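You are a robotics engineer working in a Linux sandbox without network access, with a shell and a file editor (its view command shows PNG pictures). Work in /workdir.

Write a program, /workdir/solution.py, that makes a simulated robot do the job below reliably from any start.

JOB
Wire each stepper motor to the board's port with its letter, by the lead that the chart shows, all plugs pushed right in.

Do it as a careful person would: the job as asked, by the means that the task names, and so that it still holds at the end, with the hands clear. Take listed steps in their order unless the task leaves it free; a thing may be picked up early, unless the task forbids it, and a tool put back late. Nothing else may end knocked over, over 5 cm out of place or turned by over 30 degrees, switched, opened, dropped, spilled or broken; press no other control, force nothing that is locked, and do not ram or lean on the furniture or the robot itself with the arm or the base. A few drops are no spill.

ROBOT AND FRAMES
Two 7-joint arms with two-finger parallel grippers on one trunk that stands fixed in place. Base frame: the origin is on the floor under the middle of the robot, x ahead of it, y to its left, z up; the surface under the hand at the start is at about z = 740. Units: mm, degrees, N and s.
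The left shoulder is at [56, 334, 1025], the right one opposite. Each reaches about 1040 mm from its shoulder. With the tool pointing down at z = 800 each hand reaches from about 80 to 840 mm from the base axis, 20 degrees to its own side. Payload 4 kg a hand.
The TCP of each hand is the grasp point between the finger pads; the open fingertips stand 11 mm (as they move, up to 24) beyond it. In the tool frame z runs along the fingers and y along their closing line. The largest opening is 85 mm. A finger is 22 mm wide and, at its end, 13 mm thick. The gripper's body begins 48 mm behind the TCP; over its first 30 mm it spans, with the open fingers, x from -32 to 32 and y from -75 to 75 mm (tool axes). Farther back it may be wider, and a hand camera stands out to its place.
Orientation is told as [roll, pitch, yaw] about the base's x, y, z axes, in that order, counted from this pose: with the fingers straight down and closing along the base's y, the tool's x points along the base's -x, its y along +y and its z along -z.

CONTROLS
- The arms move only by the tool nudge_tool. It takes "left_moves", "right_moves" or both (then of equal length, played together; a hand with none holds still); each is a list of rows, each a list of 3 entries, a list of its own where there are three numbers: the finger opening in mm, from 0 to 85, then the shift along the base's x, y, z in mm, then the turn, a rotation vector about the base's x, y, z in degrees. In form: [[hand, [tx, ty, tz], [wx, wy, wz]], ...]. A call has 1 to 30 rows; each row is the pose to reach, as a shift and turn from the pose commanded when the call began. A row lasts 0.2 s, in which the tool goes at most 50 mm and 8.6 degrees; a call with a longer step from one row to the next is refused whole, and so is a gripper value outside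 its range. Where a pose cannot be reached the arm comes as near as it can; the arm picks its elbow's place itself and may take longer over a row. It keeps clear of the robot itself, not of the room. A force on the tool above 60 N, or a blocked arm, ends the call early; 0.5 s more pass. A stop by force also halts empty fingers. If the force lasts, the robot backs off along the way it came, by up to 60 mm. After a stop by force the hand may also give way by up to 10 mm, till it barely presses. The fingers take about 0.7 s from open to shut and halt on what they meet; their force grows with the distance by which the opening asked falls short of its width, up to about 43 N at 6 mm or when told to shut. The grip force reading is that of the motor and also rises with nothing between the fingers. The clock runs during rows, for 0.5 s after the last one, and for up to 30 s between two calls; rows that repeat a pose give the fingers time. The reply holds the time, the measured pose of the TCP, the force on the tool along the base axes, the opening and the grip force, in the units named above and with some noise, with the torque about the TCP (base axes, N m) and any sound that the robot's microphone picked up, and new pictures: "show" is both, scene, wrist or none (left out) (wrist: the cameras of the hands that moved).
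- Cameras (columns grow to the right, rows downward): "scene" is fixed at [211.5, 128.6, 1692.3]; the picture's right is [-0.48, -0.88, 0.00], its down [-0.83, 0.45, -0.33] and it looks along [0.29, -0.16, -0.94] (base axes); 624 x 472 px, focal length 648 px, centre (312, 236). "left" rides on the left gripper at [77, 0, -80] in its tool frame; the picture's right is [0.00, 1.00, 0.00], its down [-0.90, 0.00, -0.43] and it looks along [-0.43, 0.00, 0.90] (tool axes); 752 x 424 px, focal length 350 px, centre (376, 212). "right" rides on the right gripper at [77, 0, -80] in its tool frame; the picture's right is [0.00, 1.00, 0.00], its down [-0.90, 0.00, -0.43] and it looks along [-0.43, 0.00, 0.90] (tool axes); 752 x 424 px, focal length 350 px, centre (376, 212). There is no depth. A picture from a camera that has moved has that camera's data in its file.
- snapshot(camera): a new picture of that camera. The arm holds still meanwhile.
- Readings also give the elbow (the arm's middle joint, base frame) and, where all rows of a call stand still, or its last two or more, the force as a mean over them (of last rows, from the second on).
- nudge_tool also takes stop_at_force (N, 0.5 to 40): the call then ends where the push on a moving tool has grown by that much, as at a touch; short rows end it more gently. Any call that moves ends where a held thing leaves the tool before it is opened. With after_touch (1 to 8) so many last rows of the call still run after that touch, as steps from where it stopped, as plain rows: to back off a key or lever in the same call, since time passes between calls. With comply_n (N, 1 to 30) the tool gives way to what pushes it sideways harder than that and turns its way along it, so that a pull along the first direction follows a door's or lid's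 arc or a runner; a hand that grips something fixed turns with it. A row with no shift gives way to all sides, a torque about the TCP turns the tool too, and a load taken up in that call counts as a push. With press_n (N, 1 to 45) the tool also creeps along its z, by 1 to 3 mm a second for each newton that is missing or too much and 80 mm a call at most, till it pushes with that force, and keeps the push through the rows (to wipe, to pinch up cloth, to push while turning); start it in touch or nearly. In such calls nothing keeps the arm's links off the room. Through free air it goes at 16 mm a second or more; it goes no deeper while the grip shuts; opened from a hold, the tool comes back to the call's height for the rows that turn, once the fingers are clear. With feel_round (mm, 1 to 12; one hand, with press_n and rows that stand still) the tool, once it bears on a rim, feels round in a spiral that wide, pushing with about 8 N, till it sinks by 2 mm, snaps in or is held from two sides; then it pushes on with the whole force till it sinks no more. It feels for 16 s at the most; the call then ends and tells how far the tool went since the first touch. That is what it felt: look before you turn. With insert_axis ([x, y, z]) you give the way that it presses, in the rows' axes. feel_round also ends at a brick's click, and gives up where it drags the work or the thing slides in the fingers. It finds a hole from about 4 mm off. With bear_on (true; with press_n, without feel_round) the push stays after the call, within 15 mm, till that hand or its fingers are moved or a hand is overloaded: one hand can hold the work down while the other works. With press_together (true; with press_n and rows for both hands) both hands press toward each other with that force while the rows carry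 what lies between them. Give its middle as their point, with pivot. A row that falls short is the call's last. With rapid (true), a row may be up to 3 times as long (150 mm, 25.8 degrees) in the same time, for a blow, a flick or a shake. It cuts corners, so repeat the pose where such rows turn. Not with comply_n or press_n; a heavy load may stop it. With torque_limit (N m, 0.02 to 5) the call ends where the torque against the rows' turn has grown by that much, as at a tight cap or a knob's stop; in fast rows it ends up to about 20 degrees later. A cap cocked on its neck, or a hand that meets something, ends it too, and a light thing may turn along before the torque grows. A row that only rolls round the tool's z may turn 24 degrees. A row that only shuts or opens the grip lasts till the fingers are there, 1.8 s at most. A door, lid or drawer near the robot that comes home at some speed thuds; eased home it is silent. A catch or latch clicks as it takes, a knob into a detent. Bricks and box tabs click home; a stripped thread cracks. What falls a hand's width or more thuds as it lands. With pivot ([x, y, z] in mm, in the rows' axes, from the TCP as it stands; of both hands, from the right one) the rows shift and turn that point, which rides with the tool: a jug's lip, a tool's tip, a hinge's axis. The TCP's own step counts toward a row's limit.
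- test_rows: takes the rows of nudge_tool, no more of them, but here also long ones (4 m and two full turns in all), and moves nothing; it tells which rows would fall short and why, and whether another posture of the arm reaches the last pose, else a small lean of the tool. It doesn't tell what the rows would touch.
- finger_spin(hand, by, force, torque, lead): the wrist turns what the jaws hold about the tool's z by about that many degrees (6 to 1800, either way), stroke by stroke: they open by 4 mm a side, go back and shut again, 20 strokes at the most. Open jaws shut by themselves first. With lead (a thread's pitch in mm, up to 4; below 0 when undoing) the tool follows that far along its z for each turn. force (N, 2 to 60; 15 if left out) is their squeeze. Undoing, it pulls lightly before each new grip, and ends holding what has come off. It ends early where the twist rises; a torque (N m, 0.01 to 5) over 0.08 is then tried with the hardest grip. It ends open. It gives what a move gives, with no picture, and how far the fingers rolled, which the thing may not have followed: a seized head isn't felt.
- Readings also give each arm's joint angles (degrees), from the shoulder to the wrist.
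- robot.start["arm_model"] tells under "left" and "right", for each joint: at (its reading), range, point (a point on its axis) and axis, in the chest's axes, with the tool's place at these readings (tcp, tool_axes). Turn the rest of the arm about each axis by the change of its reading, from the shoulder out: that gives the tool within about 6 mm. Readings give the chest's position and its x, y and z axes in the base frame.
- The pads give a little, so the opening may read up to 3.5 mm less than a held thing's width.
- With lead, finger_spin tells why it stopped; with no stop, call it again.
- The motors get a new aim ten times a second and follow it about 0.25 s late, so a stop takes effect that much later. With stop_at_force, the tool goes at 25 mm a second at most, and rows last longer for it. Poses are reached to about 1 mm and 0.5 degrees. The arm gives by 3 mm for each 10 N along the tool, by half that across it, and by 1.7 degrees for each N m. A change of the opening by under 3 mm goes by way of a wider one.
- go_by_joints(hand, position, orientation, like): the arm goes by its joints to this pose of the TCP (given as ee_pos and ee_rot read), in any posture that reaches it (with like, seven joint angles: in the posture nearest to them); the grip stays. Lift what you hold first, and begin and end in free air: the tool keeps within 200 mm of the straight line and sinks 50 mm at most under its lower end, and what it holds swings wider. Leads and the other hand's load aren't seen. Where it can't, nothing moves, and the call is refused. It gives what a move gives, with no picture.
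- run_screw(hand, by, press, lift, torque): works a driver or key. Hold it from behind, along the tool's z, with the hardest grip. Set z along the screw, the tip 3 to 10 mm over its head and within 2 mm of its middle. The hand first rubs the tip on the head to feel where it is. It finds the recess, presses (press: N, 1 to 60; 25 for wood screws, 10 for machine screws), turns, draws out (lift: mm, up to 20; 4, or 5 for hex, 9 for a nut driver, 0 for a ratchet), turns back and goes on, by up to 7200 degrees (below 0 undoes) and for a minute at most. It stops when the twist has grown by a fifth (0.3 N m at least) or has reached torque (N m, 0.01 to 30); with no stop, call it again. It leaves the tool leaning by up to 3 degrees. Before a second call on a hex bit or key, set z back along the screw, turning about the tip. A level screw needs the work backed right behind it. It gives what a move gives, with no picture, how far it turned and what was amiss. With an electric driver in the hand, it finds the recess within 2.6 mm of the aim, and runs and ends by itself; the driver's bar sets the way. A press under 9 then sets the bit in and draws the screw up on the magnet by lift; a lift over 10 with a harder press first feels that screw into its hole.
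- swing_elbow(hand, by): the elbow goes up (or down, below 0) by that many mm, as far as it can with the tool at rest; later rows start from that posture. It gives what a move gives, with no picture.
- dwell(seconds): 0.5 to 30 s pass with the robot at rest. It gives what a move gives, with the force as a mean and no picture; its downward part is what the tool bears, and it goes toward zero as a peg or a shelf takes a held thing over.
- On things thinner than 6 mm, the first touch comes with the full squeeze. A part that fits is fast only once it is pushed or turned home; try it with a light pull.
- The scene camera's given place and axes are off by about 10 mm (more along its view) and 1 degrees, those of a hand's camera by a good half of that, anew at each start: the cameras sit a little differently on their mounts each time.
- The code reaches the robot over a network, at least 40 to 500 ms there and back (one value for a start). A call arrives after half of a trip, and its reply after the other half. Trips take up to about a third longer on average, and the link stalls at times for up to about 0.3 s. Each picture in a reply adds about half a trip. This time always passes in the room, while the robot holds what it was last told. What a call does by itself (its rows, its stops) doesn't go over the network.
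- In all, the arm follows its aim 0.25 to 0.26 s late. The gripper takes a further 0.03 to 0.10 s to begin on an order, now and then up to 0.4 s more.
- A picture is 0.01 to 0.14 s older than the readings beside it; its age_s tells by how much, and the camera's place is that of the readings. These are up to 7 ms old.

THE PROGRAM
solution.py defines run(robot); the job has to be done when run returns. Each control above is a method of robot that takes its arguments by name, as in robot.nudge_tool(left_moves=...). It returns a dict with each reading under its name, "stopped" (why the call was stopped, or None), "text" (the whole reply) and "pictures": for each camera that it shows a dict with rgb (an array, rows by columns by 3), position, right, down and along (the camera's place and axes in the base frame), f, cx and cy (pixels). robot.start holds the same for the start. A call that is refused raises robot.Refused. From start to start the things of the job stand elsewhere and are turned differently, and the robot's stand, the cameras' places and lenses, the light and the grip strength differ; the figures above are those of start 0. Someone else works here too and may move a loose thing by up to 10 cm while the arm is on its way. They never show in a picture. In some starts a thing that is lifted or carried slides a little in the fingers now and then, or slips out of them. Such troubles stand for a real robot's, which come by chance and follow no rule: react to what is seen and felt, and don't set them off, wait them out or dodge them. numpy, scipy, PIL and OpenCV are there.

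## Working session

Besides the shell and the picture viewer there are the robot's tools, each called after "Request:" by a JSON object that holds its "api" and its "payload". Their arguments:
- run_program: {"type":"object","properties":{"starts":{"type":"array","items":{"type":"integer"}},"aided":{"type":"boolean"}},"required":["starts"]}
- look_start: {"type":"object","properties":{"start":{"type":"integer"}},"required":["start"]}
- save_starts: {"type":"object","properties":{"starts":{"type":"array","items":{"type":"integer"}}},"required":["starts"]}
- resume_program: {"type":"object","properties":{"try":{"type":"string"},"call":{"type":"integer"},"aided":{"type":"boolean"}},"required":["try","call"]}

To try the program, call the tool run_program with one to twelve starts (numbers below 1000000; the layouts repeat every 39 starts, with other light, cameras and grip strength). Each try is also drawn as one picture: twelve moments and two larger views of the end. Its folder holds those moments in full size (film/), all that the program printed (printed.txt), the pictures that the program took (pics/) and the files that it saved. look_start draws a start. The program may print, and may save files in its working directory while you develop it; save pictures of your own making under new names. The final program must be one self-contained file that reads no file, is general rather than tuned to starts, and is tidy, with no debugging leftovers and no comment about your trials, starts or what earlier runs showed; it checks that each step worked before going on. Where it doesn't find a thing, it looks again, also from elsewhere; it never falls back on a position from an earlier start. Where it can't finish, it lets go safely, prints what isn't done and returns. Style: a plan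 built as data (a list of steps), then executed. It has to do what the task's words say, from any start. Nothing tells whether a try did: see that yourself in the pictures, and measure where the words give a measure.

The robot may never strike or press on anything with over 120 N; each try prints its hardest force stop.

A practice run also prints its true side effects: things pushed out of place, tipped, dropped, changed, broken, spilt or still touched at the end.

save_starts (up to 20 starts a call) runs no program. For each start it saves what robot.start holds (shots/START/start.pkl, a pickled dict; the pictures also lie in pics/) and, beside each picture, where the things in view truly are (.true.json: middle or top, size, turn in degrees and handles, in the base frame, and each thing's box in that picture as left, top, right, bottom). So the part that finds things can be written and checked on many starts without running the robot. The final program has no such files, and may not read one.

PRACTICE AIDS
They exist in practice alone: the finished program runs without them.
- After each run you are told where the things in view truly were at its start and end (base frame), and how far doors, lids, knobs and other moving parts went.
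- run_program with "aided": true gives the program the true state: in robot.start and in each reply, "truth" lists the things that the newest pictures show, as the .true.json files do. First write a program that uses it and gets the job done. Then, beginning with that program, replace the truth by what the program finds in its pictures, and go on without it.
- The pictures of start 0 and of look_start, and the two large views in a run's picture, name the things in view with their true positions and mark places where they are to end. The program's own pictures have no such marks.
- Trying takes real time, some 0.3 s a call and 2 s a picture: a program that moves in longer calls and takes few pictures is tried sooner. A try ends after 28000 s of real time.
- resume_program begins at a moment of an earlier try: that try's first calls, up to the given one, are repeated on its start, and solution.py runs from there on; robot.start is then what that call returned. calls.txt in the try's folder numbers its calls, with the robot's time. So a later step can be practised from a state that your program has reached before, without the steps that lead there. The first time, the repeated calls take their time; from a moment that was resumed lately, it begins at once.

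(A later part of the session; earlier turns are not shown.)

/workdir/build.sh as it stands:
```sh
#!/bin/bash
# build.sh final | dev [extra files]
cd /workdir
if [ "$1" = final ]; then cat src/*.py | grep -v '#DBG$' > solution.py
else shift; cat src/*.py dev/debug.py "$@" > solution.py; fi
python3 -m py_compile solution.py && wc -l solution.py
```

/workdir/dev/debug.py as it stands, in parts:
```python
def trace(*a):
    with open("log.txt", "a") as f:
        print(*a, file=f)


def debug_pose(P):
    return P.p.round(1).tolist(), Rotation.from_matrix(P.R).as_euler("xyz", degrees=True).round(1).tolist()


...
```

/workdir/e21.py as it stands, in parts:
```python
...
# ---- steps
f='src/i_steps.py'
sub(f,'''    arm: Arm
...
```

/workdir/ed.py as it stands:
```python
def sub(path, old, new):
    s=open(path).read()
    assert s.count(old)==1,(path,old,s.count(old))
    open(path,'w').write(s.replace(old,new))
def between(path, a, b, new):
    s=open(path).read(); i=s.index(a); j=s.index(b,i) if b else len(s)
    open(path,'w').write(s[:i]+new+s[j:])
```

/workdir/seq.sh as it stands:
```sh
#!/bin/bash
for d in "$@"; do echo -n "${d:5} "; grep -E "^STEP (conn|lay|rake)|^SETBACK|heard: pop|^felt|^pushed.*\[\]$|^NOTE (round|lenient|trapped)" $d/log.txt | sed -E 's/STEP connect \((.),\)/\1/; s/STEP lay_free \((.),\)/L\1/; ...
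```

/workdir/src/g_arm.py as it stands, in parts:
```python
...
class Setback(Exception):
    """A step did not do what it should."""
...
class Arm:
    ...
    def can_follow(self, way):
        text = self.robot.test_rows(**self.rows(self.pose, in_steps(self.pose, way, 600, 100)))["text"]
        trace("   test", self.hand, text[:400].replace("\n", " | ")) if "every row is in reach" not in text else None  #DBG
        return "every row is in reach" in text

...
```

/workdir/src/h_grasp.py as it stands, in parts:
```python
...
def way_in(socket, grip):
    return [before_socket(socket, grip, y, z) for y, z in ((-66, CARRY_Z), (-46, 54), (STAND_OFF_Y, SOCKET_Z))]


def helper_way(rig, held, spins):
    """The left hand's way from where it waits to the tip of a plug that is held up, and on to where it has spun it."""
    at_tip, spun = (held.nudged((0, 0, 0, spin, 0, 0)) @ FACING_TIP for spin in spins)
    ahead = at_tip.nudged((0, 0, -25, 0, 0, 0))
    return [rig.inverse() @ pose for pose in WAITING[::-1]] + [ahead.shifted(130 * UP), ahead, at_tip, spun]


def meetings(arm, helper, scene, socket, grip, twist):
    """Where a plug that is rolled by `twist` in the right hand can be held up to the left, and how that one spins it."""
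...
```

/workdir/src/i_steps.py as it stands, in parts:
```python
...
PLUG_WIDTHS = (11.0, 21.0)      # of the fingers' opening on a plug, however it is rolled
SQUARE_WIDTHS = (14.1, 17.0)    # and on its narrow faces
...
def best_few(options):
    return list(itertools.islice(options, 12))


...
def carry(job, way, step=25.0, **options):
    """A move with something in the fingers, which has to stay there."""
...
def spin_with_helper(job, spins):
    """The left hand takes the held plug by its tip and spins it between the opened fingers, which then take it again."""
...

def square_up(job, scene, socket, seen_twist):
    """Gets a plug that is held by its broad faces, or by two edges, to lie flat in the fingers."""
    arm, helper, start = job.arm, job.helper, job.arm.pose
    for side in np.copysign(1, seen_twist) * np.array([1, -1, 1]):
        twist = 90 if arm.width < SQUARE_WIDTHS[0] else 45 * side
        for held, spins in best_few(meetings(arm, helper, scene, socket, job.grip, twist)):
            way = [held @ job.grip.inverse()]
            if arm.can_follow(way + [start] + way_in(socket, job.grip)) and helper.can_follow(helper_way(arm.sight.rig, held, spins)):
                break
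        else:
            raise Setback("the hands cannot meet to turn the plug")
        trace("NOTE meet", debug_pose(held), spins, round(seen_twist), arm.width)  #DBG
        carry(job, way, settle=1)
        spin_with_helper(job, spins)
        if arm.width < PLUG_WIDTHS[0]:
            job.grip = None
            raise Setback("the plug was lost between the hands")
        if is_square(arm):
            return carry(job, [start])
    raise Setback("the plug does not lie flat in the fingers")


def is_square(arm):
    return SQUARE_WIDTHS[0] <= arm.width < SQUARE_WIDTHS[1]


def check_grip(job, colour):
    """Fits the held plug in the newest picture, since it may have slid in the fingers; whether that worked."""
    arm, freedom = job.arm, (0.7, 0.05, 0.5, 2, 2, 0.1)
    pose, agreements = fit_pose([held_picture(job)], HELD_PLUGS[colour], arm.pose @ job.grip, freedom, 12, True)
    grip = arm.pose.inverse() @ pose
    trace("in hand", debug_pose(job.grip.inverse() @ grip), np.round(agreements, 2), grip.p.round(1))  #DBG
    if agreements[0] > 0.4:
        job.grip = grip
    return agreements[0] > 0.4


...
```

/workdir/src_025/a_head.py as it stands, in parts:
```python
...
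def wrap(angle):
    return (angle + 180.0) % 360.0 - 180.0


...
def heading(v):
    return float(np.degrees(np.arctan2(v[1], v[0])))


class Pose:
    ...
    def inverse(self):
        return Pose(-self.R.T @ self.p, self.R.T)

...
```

```bash
cd /workdir; ./seq.sh runs/026_*; grep -n "meet\|LEFT\|   test" runs/026_start96/log.txt | cut -c1-260 | head -40; echo; grep -n "meet\|   test" runs/026_start57/log.txt | cut -c1-420 | head -24
```

```text
026_start57 L3 6 ! 6 m 5 ! L2 4 0 5 3 7 1 2 All eight plugs are right in.
026_start96 5 L3 6 4 0 7 3 1 2 All eight plugs are right in.
2:      t4.6 LEFT [171.3, 638.5, 420.1] y80.1 l0.2 r0.2 F [-1.0, -1.1, 0.3] o 85.4 q [-51, 1, 20, 84, 0, 94, 171]   
43:NOTE meet ([54.0, -110.0, 100.0], [0.0, -35.0, 105.0]) (0.0, -90) 88 13.0
45:      t75.3 LEFT [36.8, -60.7, 135.0] y105.3 l-55.0 r-0.2 F [-0.4, -0.4, 0.7] o 18.4 q [1, 64, -24, 61, -32, 76, 118]   
46:      t77.2 LEFT [44.4, -78.2, 121.2] y105.4 l-55.1 r-0.1 F [0.1, -0.3, 0.6] o 18.4 q [3, 65, -24, 62, -33, 73, 118]   
47:      t78.3 LEFT [45.0, -79.1, 121.0] y105.5 l-55.2 r0.7 F [-0.7, -0.4, 0.5] o 18.4 q [3, 66, -24, 60, -32, 74, 117]   
48:      t79.8 LEFT [45.0, -79.1, 120.8] y105.6 l-55.2 r0.7 F [0.1, 0.2, -0.3] o 4.9 q [3, 66, -24, 60, -32, 74, 117]   
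50:      t84.5 LEFT [44.5, -79.6, 120.7] y15.5 l-0.2 r-55.0 F [0.1, -0.6, -0.1] o 4.9 q [-11, 84, -77, 61, 23, 70, 176]   
52:      t87.4 LEFT [44.7, -79.3, 120.8] y15.5 l-0.3 r-55.0 F [0.0, 0.2, 0.2] o 17.7 q [-11, 84, -77, 60, 23, 70, 176]   
53:      t93.8 LEFT [-398.4, 122.0, 416.8] y105.0 l0.1 r-0.0 F [0.8, -0.5, -0.6] o 17.7 q [-77, 10, -73, 82, 10, 94, 125]   
54:      t96.8 LEFT [-701.4, 132.9, 419.8] y124.8 l-0.0 r-0.2 F [0.5, -0.1, 0.2] o 17.7 q [-117, 6, -52, 82, 4, 94, 166]   

72:   test left left hand would fall short: row 3, 4, 5, 6 (row 3: the arm would meet the other arm; short by 66.0 mm and 7.0 degrees; another posture of the arm reaches the last pose)
73:   test left left hand would fall short: row 3, 4, 5, 6 (row 3: the arm would meet the other arm; short by 66.0 mm and 7.0 degrees; another posture of the arm reaches the last pose)
74:   test left left hand would fall short: row 3, 4, 5 (row 3: the arm would meet the other arm; short by 52.0 mm and 6.0 degrees; another posture of the arm reaches the last pose)
75:   test left left hand would fall short: row 3, 4, 5, 6 (row 3: the arm would meet the other arm; short by 52.0 mm and 6.0 degrees; another posture of the arm reaches the last pose)
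76:   test left left hand would fall short: row 3, 4 (row 3: the arm would meet the other arm; short by 41.0 mm and 4.0 degrees; another posture of the arm reaches the last pose)
77:   test left left hand would fall short: row 3, 4 (row 3: the arm would meet the other arm; short by 41.0 mm and 4.0 degrees; another posture of the arm reaches the last pose)
78:   test left left hand would fall short: row 3, 4 (row 3: the arm would meet the other arm; short by 54.0 mm and 7.0 degrees; another posture of the arm reaches the last pose)
79:   test left left hand would fall short: row 3, 4 (row 3: the arm would meet the other arm; short by 54.0 mm and 7.0 degrees; another posture of the arm reaches the last pose)
80:   test left left hand would fall short: row 3, 4, 5, 6 (row 3: the arm would meet the other arm; short by 77.0 mm and 6.0 degrees; no clear posture reaches the last pose from here; it does with the tool turned by [-14.0, 4.0, 0.0] degrees about the base axes)
81:   test left left hand would fall short: row 3, 4, 5, 6 (row 3: the arm would meet the other arm; short by 77.0 mm and 6.0 degrees; no clear posture reaches the last pose from here; it does with the tool turned by [-12.0, -5.0, 7.0] degrees about the base axes)
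82:   test left left hand would fall short: row 3, 4, 5, 6 (row 3: the arm would meet the other arm; short by 59.0 mm and 6.0 degrees; another posture of the arm reaches the last pose)
83:   test left left hand would fall short: row 3, 4, 5, 6 (row 3: the arm would meet the other arm; short by 59.0 mm and 6.0 degrees; another posture of the arm reaches the last pose)
84:SETBACK the hands cannot meet to turn the plug
114:NOTE meet ([125.0, -110.0, 100.0], [0.0, -35.0, 120.0]) (0.0, -90) 89 13.3
173:   test left left hand would fall short: row 3, 4 (row 3: the arm would meet the other arm; short by 54.0 mm and 6.0 degrees; another posture of the arm reaches the last pose)
174:   test left left hand would fall short: row 3, 4, 6 (row 3: the arm would meet the other arm; short by 54.0 mm and 6.0 degrees; another posture of the arm reaches the last pose)
175:   test left left hand would fall short: row 3, 4 (row 3: the arm would meet the other arm; short by 46.0 mm and 5.0 degrees; another posture of the arm reaches the last pose)
176:   test left left hand would fall short: row 3, 4 (row 3: the arm would meet the other arm; short by 46.0 mm and 5.0 degrees; another posture of the arm reaches the last pose)
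177:   test left left hand would fall short: row 3, 4 (row 3: the arm would meet the other arm; short by 18.0 mm and 2.0 degrees; another posture of the arm reaches the last pose)
178:   test left left hand would fall short: row 3, 4 (row 3: the arm would meet the other arm; short by 18.0 mm and 2.0 degrees; another posture of the arm reaches the last pose)
179:   test left left hand would fall short: row 3 (row 3: the arm would meet the other arm; short by 47.0 mm and 6.0 degrees; another posture of the arm reaches the last pose)
180:   test left left hand would fall short: row 3 (row 3: the arm would meet the other arm; short by 47.0 mm and 6.0 degrees; another posture of the arm reaches the last pose)
181:   test left left hand would fall short: row 3, 4, 5, 6 (row 3: the arm would meet the other arm; short by 62.0 mm and 5.0 degrees; another posture of the arm reaches the last pose)
182:   test left left hand would fall short: row 3, 4, 5, 6 (row 3: the arm would meet the other arm; short by 62.0 mm and 5.0 degrees; another posture of the arm reaches the last pose)
```

```bash
cd /workdir; cat > e22.py <<'EOF'
from ed import *
f='src/i_steps.py'
between(f,'def square_up(','def check_grip(','''def meet(job, scene, socket, twist, onward):
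    """Holds the plug up where the left hand can take it, and the right can go on from; how the left has to spin it."""
    arm, helper = job.arm, job.helper
    for held, spins in best_few(meetings(arm, helper, scene, socket, job.grip, twist)):
        way = [held @ job.grip.inverse()]
        if arm.can_follow(way + onward):
            carry(job, way, settle=1)
            if helper.can_follow(helper_way(arm.sight.rig, held, spins)):
                trace("NOTE meet", debug_pose(held), spins, arm.width)  #DBG
                return spins
    raise Setback("the hands cannot meet to turn the plug")


def is_square(arm):
    return SQUARE_WIDTHS[0] <= arm.width < SQUARE_WIDTHS[1]


def square_up(job, scene, socket, seen_twist):
    """Gets a plug that is held by its broad faces, or by two edges, to lie flat in the fingers."""
    arm, onward = job.arm, way_in(socket, job.grip)
    for side in np.copysign(1, seen_twist) * np.array([1, -1, 1]):
        spin_with_helper(job, meet(job, scene, socket, 90 if arm.width < SQUARE_WIDTHS[0] else 45 * side, onward))
        if arm.width < PLUG_WIDTHS[0]:
            job.grip = None
            raise Setback("the plug was lost between the hands")
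        if is_square(arm):
            return
    raise Setback("the plug does not lie flat in the fingers")


''')
sub(f,'''        if is_square(arm):
            carry(job, way, settle=2, show=True)
        else:
            carry(job, way[:-2])
            square_up(job, scene, socket, wrap(2 * heading(seen[1:])) / 2)
            carry(job, way[-2:], settle=2, show=True)
''','''        onward = way
        if not is_square(arm):
            carry(job, way[:-2])
            square_up(job, scene, socket, wrap(2 * heading(seen[1:])) / 2)
            onward = way[-3:]
        carry(job, onward, settle=2, show=True)
''')
EOF
python3 e22.py; ./build.sh dev; sed -n 40,62p runs/026_start96/log.txt | cut -c1-200; python3 t18.py runs/026_start57 2>&1 | tail -3; cat t18.py
```

```text
1882 solution.py
down [-0.4  0.3  0.7]
      t63.0 [-75.4, -91.0, 28.2] y162.1 l7.9 r0.0 F [0.1, 0.2, -0.1] o 13.0 q [9, 64, -57, 87, -127, -57, 40]   
      t66.7 [54.9, -72.6, 82.7] y89.7 l8.1 r0.0 F [-0.6, 0.1, -0.2] o 13.0 q [7, 52, -42, 84, -140, -51, -14]   
NOTE meet ([54.0, -110.0, 100.0], [0.0, -35.0, 105.0]) (0.0, -90) 88 13.0
      t69.3 [57.1, -125.7, 112.5] y105.2 l42.9 r0.2 F [-0.2, 0.1, 0.2] o 12.7 q [-17, 43, -40, 120, -123, 8, -6]   
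      t75.3 LEFT [36.8, -60.7, 135.0] y105.3 l-55.0 r-0.2 F [-0.4, -0.4, 0.7] o 18.4 q [1, 64, -24, 61, -32, 76, 118]   
      t77.2 LEFT [44.4, -78.2, 121.2] y105.4 l-55.1 r-0.1 F [0.1, -0.3, 0.6] o 18.4 q [3, 65, -24, 62, -33, 73, 118]   
      t78.3 LEFT [45.0, -79.1, 121.0] y105.5 l-55.2 r0.7 F [-0.7, -0.4, 0.5] o 18.4 q [3, 66, -24, 60, -32, 74, 117]   
      t79.8 LEFT [45.0, -79.1, 120.8] y105.6 l-55.2 r0.7 F [0.1, 0.2, -0.3] o 4.9 q [3, 66, -24, 60, -32, 74, 117]   
      t81.1 [57.2, -125.6, 112.5] y105.2 l42.9 r0.1 F [0.0, 0.0, -0.2] o 29.9 q [-17, 43, -40, 120, -123, 8, -6]   
      t84.5 LEFT [44.5, -79.6, 120.7] y15.5 l-0.2 r-55.0 F [0.1, -0.6, -0.1] o 4.9 q [-11, 84, -77, 61, 23, 70, 176]   
      t86.1 [57.2, -125.6, 112.5] y105.3 l42.9 r0.1 F [-0.2, -0.1, 0.2] o 14.9 q [-17, 43, -40, 120, -123, 8, -6]   
      t87.4 LEFT [44.7, -79.3, 120.8] y15.5 l-0.3 r-55.0 F [0.0, 0.2, 0.2] o 17.7 q [-11, 84, -77, 60, 23, 70, 176]   
      t93.8 LEFT [-398.4, 122.0, 416.8] y105.0 l0.1 r-0.0 F [0.8, -0.5, -0.6] o 17.7 q [-77, 10, -73, 82, 10, 94, 125]   
      t96.8 LEFT [-701.4, 132.9, 419.8] y124.8 l-0.0 r-0.2 F [0.5, -0.1, 0.2] o 17.7 q [-117, 6, -52, 82, 4, 94, 166]   
      t98.6 [54.9, -73.8, 83.4] y89.5 l7.8 r-0.3 F [-0.4, 0.6, 0.6] o 14.9 q [7, 51, -40, 84, -141, -51, -13]   
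      t100.1 [56.6, -39.8, 60.8] y90.3 l8.0 r0.1 F [0.1, 0.5, 0.4] o 14.9 q [10, 56, -40, 77, -140, -52, -11] PIC10  
   truth [('y', [56.6, -34.3, 40.0], 270)]
in hand ([-0.5, 0.0, -0.2], [-0.6, -1.2, 0.0]) [0.84] [-2.7  0.  21.5]
      t101.3 [52.8, -32.1, 60.9] y89.7 l7.0 r0.6 F [-0.2, 0.6, -0.5] o 14.9 q [11, 58, -40, 73, -141, -55, -11]   
      t102.2 [54.2, -28.1, 61.7] y90.2 l6.5 r0.4 F [0.4, 0.1, 0.5] o 14.9 q [12, 58, -40, 72, -141, -56, -10]   
lined up ([54.1, -23.0, 40.6], [-0.2, 0.2, 90.2])
      t104.9 [54.5, -16.7, 61.2] y90.3 l6.0 r0.6 F [0.6, -1.8, -0.1] o 14.9 q [12, 60, -40, 68, -142, -59, -9]  stopped in row 10 (right hand): the force on the tool changed by as much as was asked; t
    log=pickle.load(open(d+'/log.pkl','rb')); S=Sight(Pose(*log[-1]['rig']),np.array(log[-1]['mount']))
                    ~~~~^^^^^^^^^^^^^^^^^^^
FileNotFoundError: [Errno 2] No such file or directory: 'runs/runs/026_start57/log.pkl'
# top views of every survey of a run: t18.py RUN [from to]
from t9 import *
import re
def surveys(d):
    out=[];pic=-1;step='';L=open('runs/'+d+'/log.txt').read().split('\n');prev=''
    for l in L:
        m=re.search(r'PIC(\d+)',l)
        if m: pic=int(m.group(1))
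        if l.startswith('STEP') and 'survey' not in l: step=l[5:9]+l[-3:-2]
        if l.startswith('STEP survey'): first=pic+1
        if l.startswith('   seen') and not prev.startswith('   seen'): out.append((first,step))
        prev=l
    return out
if __name__=='__main__':
    ims=[];labs=[]
    for a in sys.argv[1:]:
        d,*ks=a.split(':'); S,P,fs=load_run('runs/'+d); V=surveys(d)
        for k,s in ([V[int(i)] for i in ks[0].split(',')] if ks else V):
            ims.append(top(P[k:k+3],2.0,8)); labs.append(f'{d[9:]} {k} {s}')
    mont(ims,'v/a.png',4,1.0,labels=labs)
```

```bash
cd /workdir; cat > dev/force4.py <<'EOF'


FORCE = [False, 0]
_take, _is_square, _square_up = take, is_square, square_up
def take(job, grasp, widths):
    FORCE[0] = grasp.plug.socket is None
    _take(job, grasp, widths)
def is_square(arm):
    return not FORCE[0] and _is_square(arm)
def square_up(job, scene, socket, seen):
    FORCE[0] = False
    if _is_square(job.arm):
        FORCE[1] += 1
        first, last = meet(job, scene, socket, 90, way_in(socket, job.grip))
        share = (1.0, 0.5, 0.7, 1.0, 0.3)[FORCE[1] % 5]
        spin_with_helper(job, (first, last * share))
        seen = last * share
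        trace("NOTE forced", seen, job.arm.width)
        if job.arm.width < 11:
            job.grip = None
            raise Setback("lost in forcing")
    if not _is_square(job.arm):
        _square_up(job, scene, socket, seen)
EOF
./build.sh dev dev/force4.py; python3 - <<'EOF'
import pickle
R=pickle.load(open('/workdir/rigs.pkl','rb'))
print(R if not isinstance(R,dict) else {k:[round(float(x)) for x in v] if not hasattr(v,'p') else v.p for k,v in R.items()})
EOF
```

```text
1905 solution.py
{0: [570, 125, -46], 1: [565, -20, -46], 2: [605, 80, -46], 3: [580, 130, -46], 4: [565, 55, -48], 5: [575, 55, -46], 6: [570, 50, -46], 7: [565, 50, -48], 8: [570, 50, -46], 9: [605, 160, -46], 10: [570, 50, -46], 11: [565, 125, -46], 12: [605, 155, -46], 13: [565, 55, -46], 14: [490, -265, -90], 15: [575, 125, -46], 16: [490, -270, -90], 17: [575, 45, -46], 18: [575, 55, -46], 19: [605, 15, -46], 20: [575, 55, -46], 21: [600, 150, -46], 22: [570, -15, -46], 23: [575, 55, -44], 24: [580, 55, -44], 25: [575, 50, -46], 26: [575, 55, -46], 27: [610, 160, -46], 28: [565, 195, -46], 29: [570, 195, -44], 30: [570, 125, -46], 31: [610, 150, -44], 32: [575, 55, -46], 33: [615, 15, -44], 34: [605, 155, -46], 35: [565, -20, -46], 36: [605, 20, -46], 37: [605, -55, -44], 38: [575, 45, -46]}
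```

Request:
{"api": "run_program", "payload": {"starts": [53,79,67,76], "aided": true}}

```text
start 53: the program ran to its end; ended at 1198 s after 520 calls; force stops 0; side effects: none; picture: runs/027_start53/film.png
truly, at the start (base frame, mm): green motor lead middle [314.0, -388.0, 743.0]; green plug middle [292.0, -207.0, 746.0], turned 7.0 degrees; green plug middle [336.0, -569.0, 746.0], turned -173.0 degrees; red motor lead middle [319.0, -265.0, 743.0]; red plug middle [301.0, -84.0, 746.0], turned 6.0 degrees; red plug middle [338.0, -447.0, 746.0], turned -174.0 degrees; yellow motor lead middle [367.0, -246.0, 743.0]; yellow plug middle [352.0, -64.0, 746.0], turned 4.0 degrees; yellow plug middle [380.0, -428.0, 746.0], turned -176.0 degrees; blue motor lead middle [426.0, -270.0, 743.0]; blue plug middle [414.0, -88.0, 746.0], turned 4.0 degrees; blue plug middle [440.0, -452.0, 746.0], turned -176.0 degrees; printed robot hand middle [436.0, -671.0, 818.0], turned -90.0 degrees; wiring chart middle [723.0, -342.0, 873.0], turned -95.0 degrees
truly, at the end (base frame, mm): green motor lead middle [398.0, -363.0, 775.0]; green plug middle [481.0, -252.0, 780.0], turned -90.0 degrees; green plug middle [481.0, -465.0, 780.0], turned -90.0 degrees; red motor lead middle [386.0, -184.0, 767.0]; red plug middle [480.0, -145.0, 780.0], turned -90.0 degrees; red plug middle [481.0, -216.0, 780.0], turned 90.0 degrees; yellow motor lead middle [384.0, -358.0, 766.0]; yellow plug middle [481.0, -324.0, 780.0], turned 90.0 degrees; yellow plug middle [480.0, -395.0, 780.0], turned -90.0 degrees; blue motor lead middle [413.0, -193.0, 758.0]; blue plug middle [480.0, -75.0, 780.0], turned -90.0 degrees; blue plug middle [480.0, -288.0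, 780.0], turned 90.0 degrees; wiring chart middle [723.0, -342.0, 873.0], turned -95.0 degrees
truly, parts that move: little finger link turns from 0 (shut) to 95 (open) degrees: 85 at the start, 85 to 85 on the way, 85 at the end; little finger tip turns from 0 (shut) to 95 (open) degrees: 85 at the start, 85 to 85 on the way, 85 at the end
connect (port X) failed: the plug has turned in the fingers
connect (port Y) failed: the arm fell short of its aim
All eight plugs are right in.

start 79: the program ran to its end; ended at 1191 s after 530 calls; force stops 0; side effects: none; picture: runs/027_start79/film.png
truly, at the start (base frame, mm): green motor lead middle [485.0, -176.0, 743.0]; green plug middle [346.0, -57.0, 746.0], turned 49.0 degrees; green plug middle [623.0, -295.0, 746.0], turned -131.0 degrees; red motor lead middle [580.0, -100.0, 743.0]; red plug middle [458.0, 35.0, 746.0], turned 42.0 degrees; red plug middle [704.0, -235.0, 746.0], turned -138.0 degrees; yellow motor lead middle [479.0, -99.0, 743.0]; yellow plug middle [361.0, 40.0, 746.0], turned 40.0 degrees; yellow plug middle [596.0, -239.0, 746.0], turned -140.0 degrees; blue motor lead middle [510.0, -65.0, 743.0]; blue plug middle [384.0, 67.0, 746.0], turned 44.0 degrees; blue plug middle [636.0, -197.0, 746.0], turned -136.0 degrees; wiring chart middle [698.0, 190.0, 873.0], turned -48.0 degrees; printed robot hand middle [818.0, -343.0, 818.0], turned -45.0 degrees
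truly, at the end (base frame, mm): green motor lead middle [577.0, -150.0, 769.0]; green plug middle [553.0, -15.0, 780.0], turned -45.0 degrees; green plug middle [704.0, -166.0, 780.0], turned 135.0 degrees; red motor lead middle [440.0, -38.0, 771.0]; red plug middle [478.0, 60.0, 780.0], turned 135.0 degrees; red plug middle [528.0, 10.0, 780.0], turned -45.0 degrees; yellow motor lead middle [559.0, -153.0, 760.0]; yellow plug middle [604.0, -66.0, 780.0], turned 135.0 degrees; yellow plug middle [655.0, -116.0, 780.0], turned -45.0 degrees; blue motor lead middle [450.0, -22.0, 761.0]; blue plug middle [428.0, 110.0, 780.0], turned -45.0 degrees; blue plug middle [579.0, -41.0, 780.0], turned 135.0 degrees; wiring chart middle [698.0, 190.0, 873.0], turned -48.0 degrees
truly, parts that move: little finger link turns from 0 (shut) to 95 (open) degrees: 85 at the start, 85 to 85 on the way, 85 at the end; little finger tip turns from 0 (shut) to 95 (open) degrees: 85 at the start, 85 to 85 on the way, 85 at the end
connect (motor X) failed: lost in forcing
connect (port X) failed: the plug did not go in
connect (port E) failed: the plug has turned in the fingers
All eight plugs are right in.

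start 67: the program ran to its end; ended at 1100 s after 437 calls; force stops 0; side effects: none; picture: runs/027_start67/film.png
truly, at the start (base frame, mm): green motor lead middle [424.0, 65.0, 743.0]; green plug middle [288.0, 187.0, 746.0], turned 48.0 degrees; green plug middle [559.0, -58.0, 746.0], turned -132.0 degrees; red motor lead middle [441.0, 157.0, 743.0]; red plug middle [324.0, 290.0, 746.0], turned 56.0 degrees; red plug middle [491.0, -11.0, 751.0], turned -178.0 degrees; yellow motor lead middle [548.0, 5.0, 744.0]; yellow plug middle [387.0, 77.0, 747.0], turned 79.0 degrees; yellow plug middle [682.0, -116.0, 746.0], turned -140.0 degrees; blue motor lead middle [591.0, 67.0, 743.0]; blue plug middle [458.0, 191.0, 746.0], turned 47.0 degrees; blue plug middle [726.0, -56.0, 746.0], turned -132.0 degrees; wiring chart middle [731.0, 377.0, 873.0], turned -43.0 degrees
truly, at the end (base frame, mm): green motor lead middle [574.0, 60.0, 772.0]; green plug middle [553.0, 197.0, 780.0], turned 135.0 degrees; green plug middle [704.0, 46.0, 780.0], turned -45.0 degrees; red motor lead middle [441.0, 176.0, 765.0]; red plug middle [477.0, 273.0, 780.0], turned 135.0 degrees; red plug middle [528.0, 223.0, 780.0], turned 135.0 degrees; yellow motor lead middle [559.0, 61.0, 764.0]; yellow plug middle [604.0, 146.0, 780.0], turned 134.0 degrees; yellow plug middle [654.0, 96.0, 780.0], turned 135.0 degrees; blue motor lead middle [445.0, 192.0, 762.0]; blue plug middle [428.0, 322.0, 780.0], turned -45.0 degrees; blue plug middle [579.0, 172.0, 780.0], turned -45.0 degrees; wiring chart middle [731.0, 377.0, 873.0], turned -43.0 degrees
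connect (motor Z) failed: lost in forcing
connect (port Y) failed: the plug has turned in the fingers
All eight plugs are right in.

start 76: the program ran to its end; ended at 1161 s after 494 calls; force stops 0; side effects: none; picture: runs/027_start76/film.png
truly, at the start (base frame, mm): green motor lead middle [417.0, -183.0, 743.0]; green plug middle [286.0, -56.0, 746.0], turned 46.0 degrees; green plug middle [547.0, -311.0, 746.0], turned -134.0 degrees; red motor lead middle [500.0, -230.0, 743.0]; red plug middle [393.0, -83.0, 746.0], turned 36.0 degrees; red plug middle [609.0, -377.0, 746.0], turned -144.0 degrees; yellow motor lead middle [486.0, -130.0, 743.0]; yellow plug middle [337.0, -25.0, 746.0], turned 55.0 degrees; yellow plug middle [634.0, -237.0, 746.0], turned -125.0 degrees; blue motor lead middle [602.0, -122.0, 743.0]; blue plug middle [458.0, -9.0, 746.0], turned 52.0 degrees; blue plug middle [746.0, -234.0, 746.0], turned -128.0 degrees; wiring chart middle [744.0, 133.0, 873.0], turned -48.0 degrees
truly, at the end (base frame, mm): green motor lead middle [600.0, -174.0, 774.0]; green plug middle [589.0, -51.0, 780.0], turned 135.0 degrees; green plug middle [739.0, -201.0, 780.0], turned -45.0 degrees; red motor lead middle [470.0, -67.0, 771.0]; red plug middle [513.0, 25.0, 780.0], turned -45.0 degrees; red plug middle [563.0, -25.0, 780.0], turned 135.0 degrees; yellow motor lead middle [591.0, -165.0, 777.0]; yellow plug middle [640.0, -102.0, 780.0], turned 136.0 degrees; yellow plug middle [690.0, -152.0, 780.0], turned -45.0 degrees; blue motor lead middle [487.0, -58.0, 761.0]; blue plug middle [464.0, 74.0, 780.0], turned -45.0 degrees; blue plug middle [614.0, -76.0, 780.0], turned 135.0 degrees; wiring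 chart middle [744.0, 133.0, 873.0], turned -48.0 degrees
measure_rig failed: the arm cannot take its posture (it found no way there; nothing moved)
connect (port Z) failed: the plug has turned in the fingers
connect (motor Y) failed: lost in forcing
connect (port Y) failed: the plug has turned in the fingers
All eight plugs are right in.
```

```bash
cd /workdir; for d in runs/027_*; do echo $d; python3 - $d <<'EOF'
import sys,re
out=''
for l in open(sys.argv[1]+'/log.txt'):
    if l.startswith('STEP connect'): print(out); out=l.strip()[-4:]
    elif l.startswith('NOTE meet'):
        m=re.findall(r'-?[\d.]+',l); out+=' M[%s,%s p%s y%s %s>%s w%s]'%(m[0][:-2],m[2][:-2],m[4][1:-2],m[5][:-2],m[6].split('.')[0],m[7],m[8])
    elif l.startswith('   test'): out+=' t'+l.split()[1][0]
    elif l.startswith('NOTE forced'): out+=' F%s=%s'%tuple(l.split()[2:4])
    elif l.startswith('in hand'): out+=' h'+re.findall(r'\[([\d. ]+)\] \[',l)[-1]
    elif l.startswith('SETBACK'): out+=' !'+l[8:28]
    elif 'LEFT' in l and re.search(r' o ([\d.]+)',l) and float(re.search(r' o ([\d.]+)',l).group(1))<16: 
        w=re.search(r' o ([\d.]+)',l).group(1); out+=' L'+w
    if 'pop' in l and 'heard' in l.lower() and l.startswith('      t'): out+=' POP'
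print(out)
EOF
done
```

```text
runs/027_start53

(0,) M[-245,100 p35 y105 0>-90 w15.0] L11.0 L11.0 F-45.0=19.9 M[-245,100 p35 y105 >64 w45.0] L4.7 L4.7 h0.68
(4,) M[18,100 p20 y135 0>-90 w15.1] L10.7 L10.7 F-62.99999999999999=15.9 h0.38
(4,) M[18,100 p35 y165 0>-90 w15.4] L10.4 L10.4 F-90.0=13.2 M[18,100 p35 y165 0>-90 w13.0] L4.9 L4.9 h0.78
(6,) M[125,100 p35 y150 0>-90 w15.4] L11.0 L10.9 F-27.0=18.3 M[125,100 p35 y150 >64 w45.0] L10.9 L4.7 h0.71
(5,) M[54,100 p35 y150 0>-90 w15.3] L10.9 L10.8 F-90.0=12.7 M[54,100 p35 y150 0>-90 w12.7] L4.9 L4.9 h0.77
(1,) M[-125,100 p35 y165 0>-90 w15.2] L11.1 L11.1 F-45.0=19.5 M[-125,100 p35 y165 >64 w45.0] L4.8 L4.8 h0.9
(2,) M[-54,100 p35 y165 0>-90 w15.8] L11.8 L11.3 F-62.99999999999999=16.1 h0.26 h0.55 h0.53 h0.32 !the plug has turned 
(2,) M[-54,100 p20 y135 0>-90 w15.6] L11.6 L11.4 F-90.0=13.0 M[-54,100 p20 y135 0>-90 w13.0] L5.2 L4.7 h0.88
(7,) M[195,100 p20 y150 0>-90 w15.2] L10.9 L10.9 F-27.0=18.3 M[195,100 p20 y150 >64 w45.0] L11.3 L4.8 h0.94
(3,) M[-18,100 p20 y135 0>-90 w15.4] L11.2 L11.2 !the arm fell short o
(3,) M[-18,100 p35 y165 0>-90 w14.7] L11.4 L11.4 F-45.0=20.0 M[-18,100 p35 y165 >64 w45.0] L4.8 L4.8 h0.91
runs/027_start67

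(0,) M[-195,100 p35 y90 0>-90 w15.2] L11.3 L11.3 F-45.0=0.0 !lost in forcing

(4,) M[18,100 p35 y90 0>-90 w13.1] L4.6 L4.6 h0.78
(0,) M[-195,100 p35 y90 0>-90 w15.1] L10.8 L10.8 F-62.99999999999999=17.4 M[-195,100 p35 y90 >64 w45.0] L11.1 L4.9 h0.56
(5,) M[54,100 p35 y90 0>-90 w15.4] L10.8 L11.1 F-90.0=13.1 M[54,100 p35 y90 0>-90 w13.1] L4.8 L4.8 h0.56 h0.75
(6,) M[125,100 p35 y105 0>-90 w15.3] L10.7 L10.7 F-27.0=19.1 M[125,100 p35 y105 >64 w45.0] L10.4 L4.6 h0.6
(1,) M[-125,100 p35 y90 0>-90 w15.3] L10.3 L11.4 F-90.0=13.2 M[-125,100 p35 y90 0>-90 w13.2] L5.0 L5.0 h0.75
(2,) M[-54,100 p35 y90 0>-90 w15.0] L11.2 L11.2 F-45.0=20.0 M[-54,100 p35 y90 >64 w45.0] L4.7 L4.7 h0.84
(3,) M[-18,100 p35 y90 0>-90 w15.0] L11.1 L11.1 F-62.99999999999999=16.6 h0.28 h0.43 h0.62 h0.62 h0.31 !the plug has turned 
(7,) M[195,100 p35 y120 0>-90 w13.1] L4.7 L4.7 h0.69
(3,) M[-18,100 p35 y90 0>-90 w15.4] L10.8 L10.8 F-90.0=13.4 M[-18,100 p35 y90 0>-90 w13.4] L4.6 L4.6 h0.69
runs/027_start76
 !the arm cannot take 
(0,) M[-195,100 p35 y120 0>-90 w14.8] L10.8 L10.8 F-45.0=19.3 M[-195,100 p35 y120 >64 w45.0] L4.9 L4.9 h0.91
(4,) M[18,100 p35 y105 0>-90 w15.2] L10.5 L10.5 F-62.99999999999999=15.6 h0.23 h0.3 !the plug has turned 
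(4,) M[18,100 p35 y105 0>-90 w15.3] L10.9 L11.2 F-90.0=13.1 M[18,100 p35 y105 0>-90 w12.9] L4.8 L4.8 h0.85
(6,) M[125,100 p35 y120 0>-90 w14.7] L10.9 L10.9 F-27.0=18.4 M[125,100 p35 y120 >64 w45.0] L10.4 L4.9 h0.88
(5,) M[54,100 p35 y120 0>-90 w15.0] L10.8 L11.1 F-90.0=13.3 M[54,100 p35 y120 0>-90 w12.7] L4.9 L4.9 h0.88
(7,) M[195,100 p35 y135 0>-90 w15.2] L11.1 L11.1 F-45.0=0.0 !lost in forcing

(3,) M[-18,100 p35 y105 0>-90 w14.6] L10.8 L11.3 F-62.99999999999999=16.4 h0.41 h0.38 !the plug has turned 
(7,) M[195,100 p35 y135 0>-90 w13.3] L4.6 L4.6 h0.81
(3,) M[-18,100 p35 y105 0>-90 w15.3] L11.1 L11.1 F-90.0=13.0 M[-18,100 p35 y105 0>-90 w13.0] L4.9 L4.9 h0.87
(1,) M[-125,100 p35 y105 0>-90 w14.8] L10.8 L10.8 F-27.0=18.4 M[-125,100 p35 y105 >64 w45.0] L10.7 L4.8 h0.72
(2,) M[-54,100 p35 y90 0>-90 w15.2] L10.8 L11.0 F-90.0=12.8 M[-54,100 p35 y90 0>-90 w12.8] L4.6 L4.6 h0.91
runs/027_start79

(1,) M[-125,100 p35 y90 0>-90 w14.8] L10.9 L10.9 F-45.0=0.0 !lost in forcing

(1,) M[-125,100 p35 y120 0>-90 w13.3] L4.9 L4.9 h0.91
(2,) M[-54,100 p35 y90 0>-90 w14.7] L10.5 L10.5 F-62.99999999999999=16.5 h0.62 h0.53 h0.65 h0.56 h0.53 h0.59 h0.53 !the plug did not go 
(2,) M[-54,100 p35 y105 0>-90 w14.5] L10.5 L11.4 F-90.0=13.2 M[-54,100 p35 y105 0>-90 w12.9] L5.0 L5.0 h0.81
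(0,) M[-195,100 p35 y120 0>-90 w14.7] L10.7 L10.7 F-27.0=18.2 M[-195,100 p35 y120 >64 w45.0] L10.4 L4.9 h0.91
(4,) M[18,100 p35 y105 0>-90 w15.3] L11.0 L11.0 F-90.0=13.0 M[18,100 p35 y105 0>-90 w12.6] L4.7 L4.7 h0.91
(6,) M[125,100 p35 y120 0>-90 w15.3] L10.8 L11.4 F-45.0=20.1 M[125,100 p35 y120 >64 w45.0] L4.5 L4.5 h0.84
(5,) M[54,100 p35 y105 0>-90 w14.7] L10.7 L10.7 F-62.99999999999999=16.7 h0.31 h0.31 !the plug has turned 
(5,) M[54,100 p35 y105 0>-90 w15.2] L10.9 L10.9 F-90.0=13.0 M[54,100 p35 y105 0>-90 w13.0] L4.9 L4.9 h0.91
(3,) M[-18,100 p35 y90 0>-90 w15.2] L10.7 L10.7 F-27.0=18.2 M[-18,100 p35 y90 >64 w45.0] L11.2 L4.9 h0.88 h0.79
(7,) M[195,100 p35 y135 0>-90 w15.3] L11.4 L11.4 F-90.0=13.2 M[195,100 p35 y135 0>-90 w13.2] L4.7 L4.7 h0.78 h0.84
```

```bash
cd /workdir; grep -B11 -m1 "NOTE forced -45.0 0.0" runs/027_start67/log.txt | cut -c1-220;  grep -B9 -m1 "NOTE forced -45.0 0.0" runs/027_start76/log.txt | cut -c1-220; grep -B12 -m1 "SETBACK the arm fell" runs/027_start53/log.txt | cut -c1-220; head -16 runs/027_start76/log.txt | cut -c1-200
```

```text
      t113.3 [-196.0, -129.7, 115.6] y90.0 l42.7 r-0.1 F [-0.0, -0.6, -1.8] o 15.2 q [68, 40, -6, 107, -72, -22, -127]   
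NOTE meet ([-195.0, -110.0, 100.0], [0.0, -35.0, 90.0]) (0.0, -90) 15.2
      t118.5 LEFT [-198.3, -55.8, 140.8] y89.9 l-54.9 r-0.0 F [0.4, -0.7, 0.3] o 18.6 q [-33, 55, -30, 87, -8, 87, 143]   
      t121.0 LEFT [-197.3, -78.7, 117.0] y89.9 l-54.8 r0.0 F [-0.3, -0.6, -0.3] o 18.6 q [-32, 56, -31, 92, -8, 81, 143]   
      t122.4 LEFT [-196.1, -78.1, 121.1] y89.5 l-55.4 r-0.5 F [0.1, -1.0, 0.4] o 18.6 q [-32, 56, -31, 91, -8, 82, 143]   
      t124.1 LEFT [-196.1, -78.1, 121.0] y89.5 l-55.4 r-0.5 F [0.5, 0.0, -0.1] o 11.3 q [-32, 56, -31, 91, -8, 82, 143]   
      t125.6 [-195.7, -129.7, 115.4] y89.6 l42.8 r0.6 F [-0.2, -0.0, -0.1] o 30.0 q [68, 40, -6, 107, -71, -22, -129]   
      t127.9 LEFT [-195.7, -79.2, 120.7] y29.7 l-35.4 r-45.5 F [-0.6, 0.3, 0.7] o 11.3 q [-44, 66, -55, 91, 8, 82, 169]   
      t129.7 [-195.6, -130.7, 116.9] y89.6 l42.9 r0.5 F [1.2, -2.6, 2.2] o 0.0 q [68, 40, -6, 107, -71, -22, -129]   
      t131.1 LEFT [-195.4, -78.9, 120.0] y29.8 l-35.3 r-45.3 F [-0.9, 3.0, -2.3] o 18.3 q [-44, 66, -55, 91, 8, 82, 169]  stopped in row 2 (right hand): the held thing left the tool; the commanded pose is now the measure
      t132.3 LEFT [-194.4, -68.2, 127.7] y29.7 l-35.2 r-45.5 F [-0.2, 0.8, 0.7] o 18.0 q [-44, 67, -57, 89, 10, 84, 168]  stopped in row 2 (right hand): the held thing left the tool; the commanded pose is now the measure
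NOTE forced -45.0 0.0
      t617.3 LEFT [173.9, -86.8, 121.2] y135.4 l-55.4 r0.2 F [0.8, -0.1, -0.3] o 18.1 q [13, 80, -57, 41, 5, 44, 71]   
      t618.4 LEFT [171.3, -87.6, 122.3] y135.0 l-55.0 r-0.3 F [-0.1, 0.0, -0.2] o 18.1 q [13, 80, -57, 42, 5, 43, 71]   
      t620.1 LEFT [171.0, -87.8, 121.8] y135.1 l-55.0 r-0.3 F [-0.0, -0.2, 0.3] o 11.1 q [13, 80, -57, 42, 5, 43, 71]   
      t621.4 [205.2, -121.4, 115.9] y135.3 l34.9 r0.1 F [0.1, 0.2, 0.1] o 29.9 q [-36, 75, -73, 61, -145, -73, 76]   
      t623.5 LEFT [170.8, -87.6, 123.1] y75.4 l-35.4 r-45.1 F [0.5, 0.2, -0.8] o 11.1 q [12, 82, -64, 42, 16, 44, 110]   
      t625.3 [208.5, -122.7, 118.3] y135.1 l34.8 r-0.2 F [2.6, -1.0, 2.3] o 0.0 q [-37, 75, -74, 61, -145, -73, 76]   
      t626.5 LEFT [170.8, -88.1, 123.3] y75.4 l-35.5 r-45.0 F [-1.6, 0.7, -1.1] o 18.0 q [12, 82, -64, 42, 16, 44, 110]  stopped in row 2 (right hand): the held thing left the tool; the commanded pose is now the measured
      t632.9 LEFT [-585.0, 177.8, 419.0] y110.6 l0.1 r-0.1 F [0.3, -0.7, 0.9] o 18.0 q [-101, 0, -69, 86, 0, 94, 146]   
      t635.3 LEFT [-801.2, 181.8, 421.8] y124.9 l0.1 r0.1 F [0.3, 0.4, -0.4] o 18.0 q [-118, 5, -53, 82, 4, 95, 166]   
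NOTE forced -45.0 0.0
      t1052.1 [-10.3, -118.1, 120.5] y135.0 l19.8 r-0.1 F [0.1, 0.4, 0.5] o 15.4 q [-55, 37, -77, 138, -113, -28, -27]   
NOTE meet ([-18.0, -110.0, 100.0], [0.0, -20.0, 135.0]) (0.0, -90) 15.4
      t1058.8 LEFT [-58.2, -67.0, 122.4] y134.6 l-69.8 r0.0 F [0.3, 0.1, -0.4] o 17.7 q [-142, -76, -153, 50, -87, 104, 130]   
      t1060.9 LEFT [-43.7, -87.1, 113.2] y134.3 l-70.2 r-0.7 F [0.2, 0.3, 0.6] o 17.7 q [-140, -75, -153, 54, -88, 102, 132]   
      t1061.9 LEFT [-43.1, -85.7, 113.7] y135.2 l-69.9 r0.3 F [1.0, -0.6, 0.5] o 17.7 q [-140, -75, -153, 53, -88, 102, 131]   
      t1063.3 LEFT [-43.0, -84.9, 113.4] y135.1 l-69.9 r0.1 F [0.6, 0.6, -0.1] o 11.2 q [-140, -75, -153, 53, -88, 102, 131]   
      t1064.6 [-9.8, -117.7, 120.2] y135.0 l19.8 r0.0 F [-0.4, -0.3, -0.1] o 30.4 q [-55, 38, -77, 138, -114, -28, -27]   
      t1067.2 LEFT [-42.5, -84.9, 113.0] y61.6 l-38.3 r-64.2 F [0.2, -0.6, 0.0] o 11.2 q [-131, -83, -123, 52, -115, 117, 176]   ['left hand out of reach, approached as far as the arm can: row 7 (row 7: joint 6, 7 at its
      t1068.7 [-9.5, -117.4, 120.1] y134.9 l19.8 r0.2 F [1.4, 0.9, 0.4] o 18.0 q [-55, 38, -77, 138, -114, -29, -27]   
      t1069.9 LEFT [-42.6, -85.2, 113.6] y61.4 l-38.2 r-64.2 F [-0.2, -0.2, -0.1] o 18.0 q [-131, -83, -123, 52, -115, 117, 176]   
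      t1076.9 LEFT [-752.6, -171.0, 419.0] y155.8 l-0.1 r-0.3 F [0.0, 0.1, -0.3] o 18.3 q [-139, 0, -106, 86, 0, 94, 148]   
      t1078.5 LEFT [-909.2, -322.8, 421.4] y170.2 l0.0 r-0.3 F [-0.7, 0.0, 0.0] o 18.3 q [-137, 16, -87, 82, 16, 97, 151]   
SETBACK the arm fell short of its aim
STEP park_left_hand ()
      t5.0 LEFT [172.0, 638.1, 420.0] y79.9 l-0.0 r0.2 F [0.2, 0.1, -0.1] o 85.1 q [-30, 1, 42, 85, -1, 94, 172]   
STEP find_rig ()
NOTE rig 0.57
STEP measure_rig ()
SETBACK the arm cannot take its posture (it found no way there; nothing moved)
STEP park_left_hand ()
STEP find_rig ()
NOTE rig 0
      t8.5 [452.1, -329.5, 387.4] y0.0 l0.1 r0.0 F [-0.2, -0.6, 0.2] o 85.3 q [-49, 29, -82, 78, 28, 97, 151] PIC0  
NOTE rig 0.38
STEP measure_rig ()
      t23.5 [-0.4, -63.1, 260.2] y89.9 l-0.1 r0.1 F [-0.8, 0.3, -0.2] o 85.3 q [4, 42, -45, 65, -152, -84, 1]   
      t24.8 [0.9, -62.7, 260.1] y89.9 l-0.1 r0.1 F [-0.2, 0.3, 0.2] o 85.3 q [4, 42, -45, 65, -152, -84, 1] PIC1  
      t28.6 [-59.9, -65.1, 170.5] y140.1 l-0.0 r-0.3 F [-0.2, -0.1, -0.4] o 85.3 q [3, 48, -55, 79, -140, -72, 35] PIC2  
      t31.9 [-149.1, -19.2, 126.7] y90.1 l12.1 r0.0 F [0.3, -0.2, -0.0] o 85.3 q [16, 44, -40, 90, -143, -47, -24] PIC3  
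```

```bash
cd /workdir; python3 - <<'EOF'
import glob,re,collections
rows=[]
for f in sorted(glob.glob('runs/0*/log.txt')):
    if int(f[5:8]) not in (14,16,17,20,25,26): continue
    T=open(f).read().split('STEP ')
    for s in T:
        if not s.startswith('connect') or 'down [' not in s: continue
        a=s[s.index('down ['):].split('\n')
        m=re.search(r' o ([\d.]+)',a[1]) if len(a)>1 else None
        if not m: continue
        g=re.search(r'grasp \w+ \[.*?\] y\S+ l(\S+) r(\S+)',s)
        rows.append((float(m.group(1)),s.count('pushed ('),'SETBACK' in s,f[5:],s[9],g.group(2)))
C=collections.defaultdict(list)
for r in rows: C[round(r[0]*2)/2].append(r)
for k in sorted(C): print(k,len(C[k]),'pushes',round(sum(r[1] for r in C[k])/len(C[k]),2),'setb',sum(r[2] for r in C[k]), [(r[3][:12],r[4],r[5],r[1]) for r in C[k]] if len(C[k])<5 else '')
print([r for r in rows if r[1]>2])
EOF
```

```text
0.0 4 pushes 0.0 setb 4 [('014_start46/', '5', '9.0', 0), ('014_start46/', '5', '9.0', 0), ('016_start100', '2', '-9.0', 0), ('025_start231', '0', '-9.0', 0)]
3.0 1 pushes 0.0 setb 1 [('016_start84/', '5', '-9.0', 0)]
7.0 1 pushes 0.0 setb 1 [('017_start142', '3', '0.0', 0)]
12.5 1 pushes 2.0 setb 0 [('026_start57/', '6', '0.0', 2)]
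13.0 4 pushes 0.25 setb 3 [('025_start213', '0', '0.0', 0), ('025_start213', '0', '0.0', 0), ('026_start57/', '5', '0.0', 0), ('026_start96/', '5', '0.0', 1)]
13.5 3 pushes 0.0 setb 3 [('025_start213', '0', '0.0', 0), ('025_start213', '0', '0.0', 0), ('026_start57/', '6', '9.0', 0)]
14.0 1 pushes 1.0 setb 1 [('025_start213', '0', '0.0', 1)]
14.5 60 pushes 1.08 setb 1 
15.0 278 pushes 1.05 setb 3 
15.5 151 pushes 1.05 setb 1 
16.0 15 pushes 1.07 setb 0 
16.5 1 pushes 0.0 setb 1 [('020_start168', '5', '9.0', 0)]
19.5 2 pushes 0.0 setb 2 [('025_start213', '7', '0.0', 0), ('025_start213', '7', '0.0', 0)]
[(15.2, 4, False, '017_start134/log.txt', '5', '0.0'), (14.7, 5, False, '020_start191/log.txt', '6', '0.0'), (15.0, 4, False, '025_start202/log.txt', '0', '0.0')]
```

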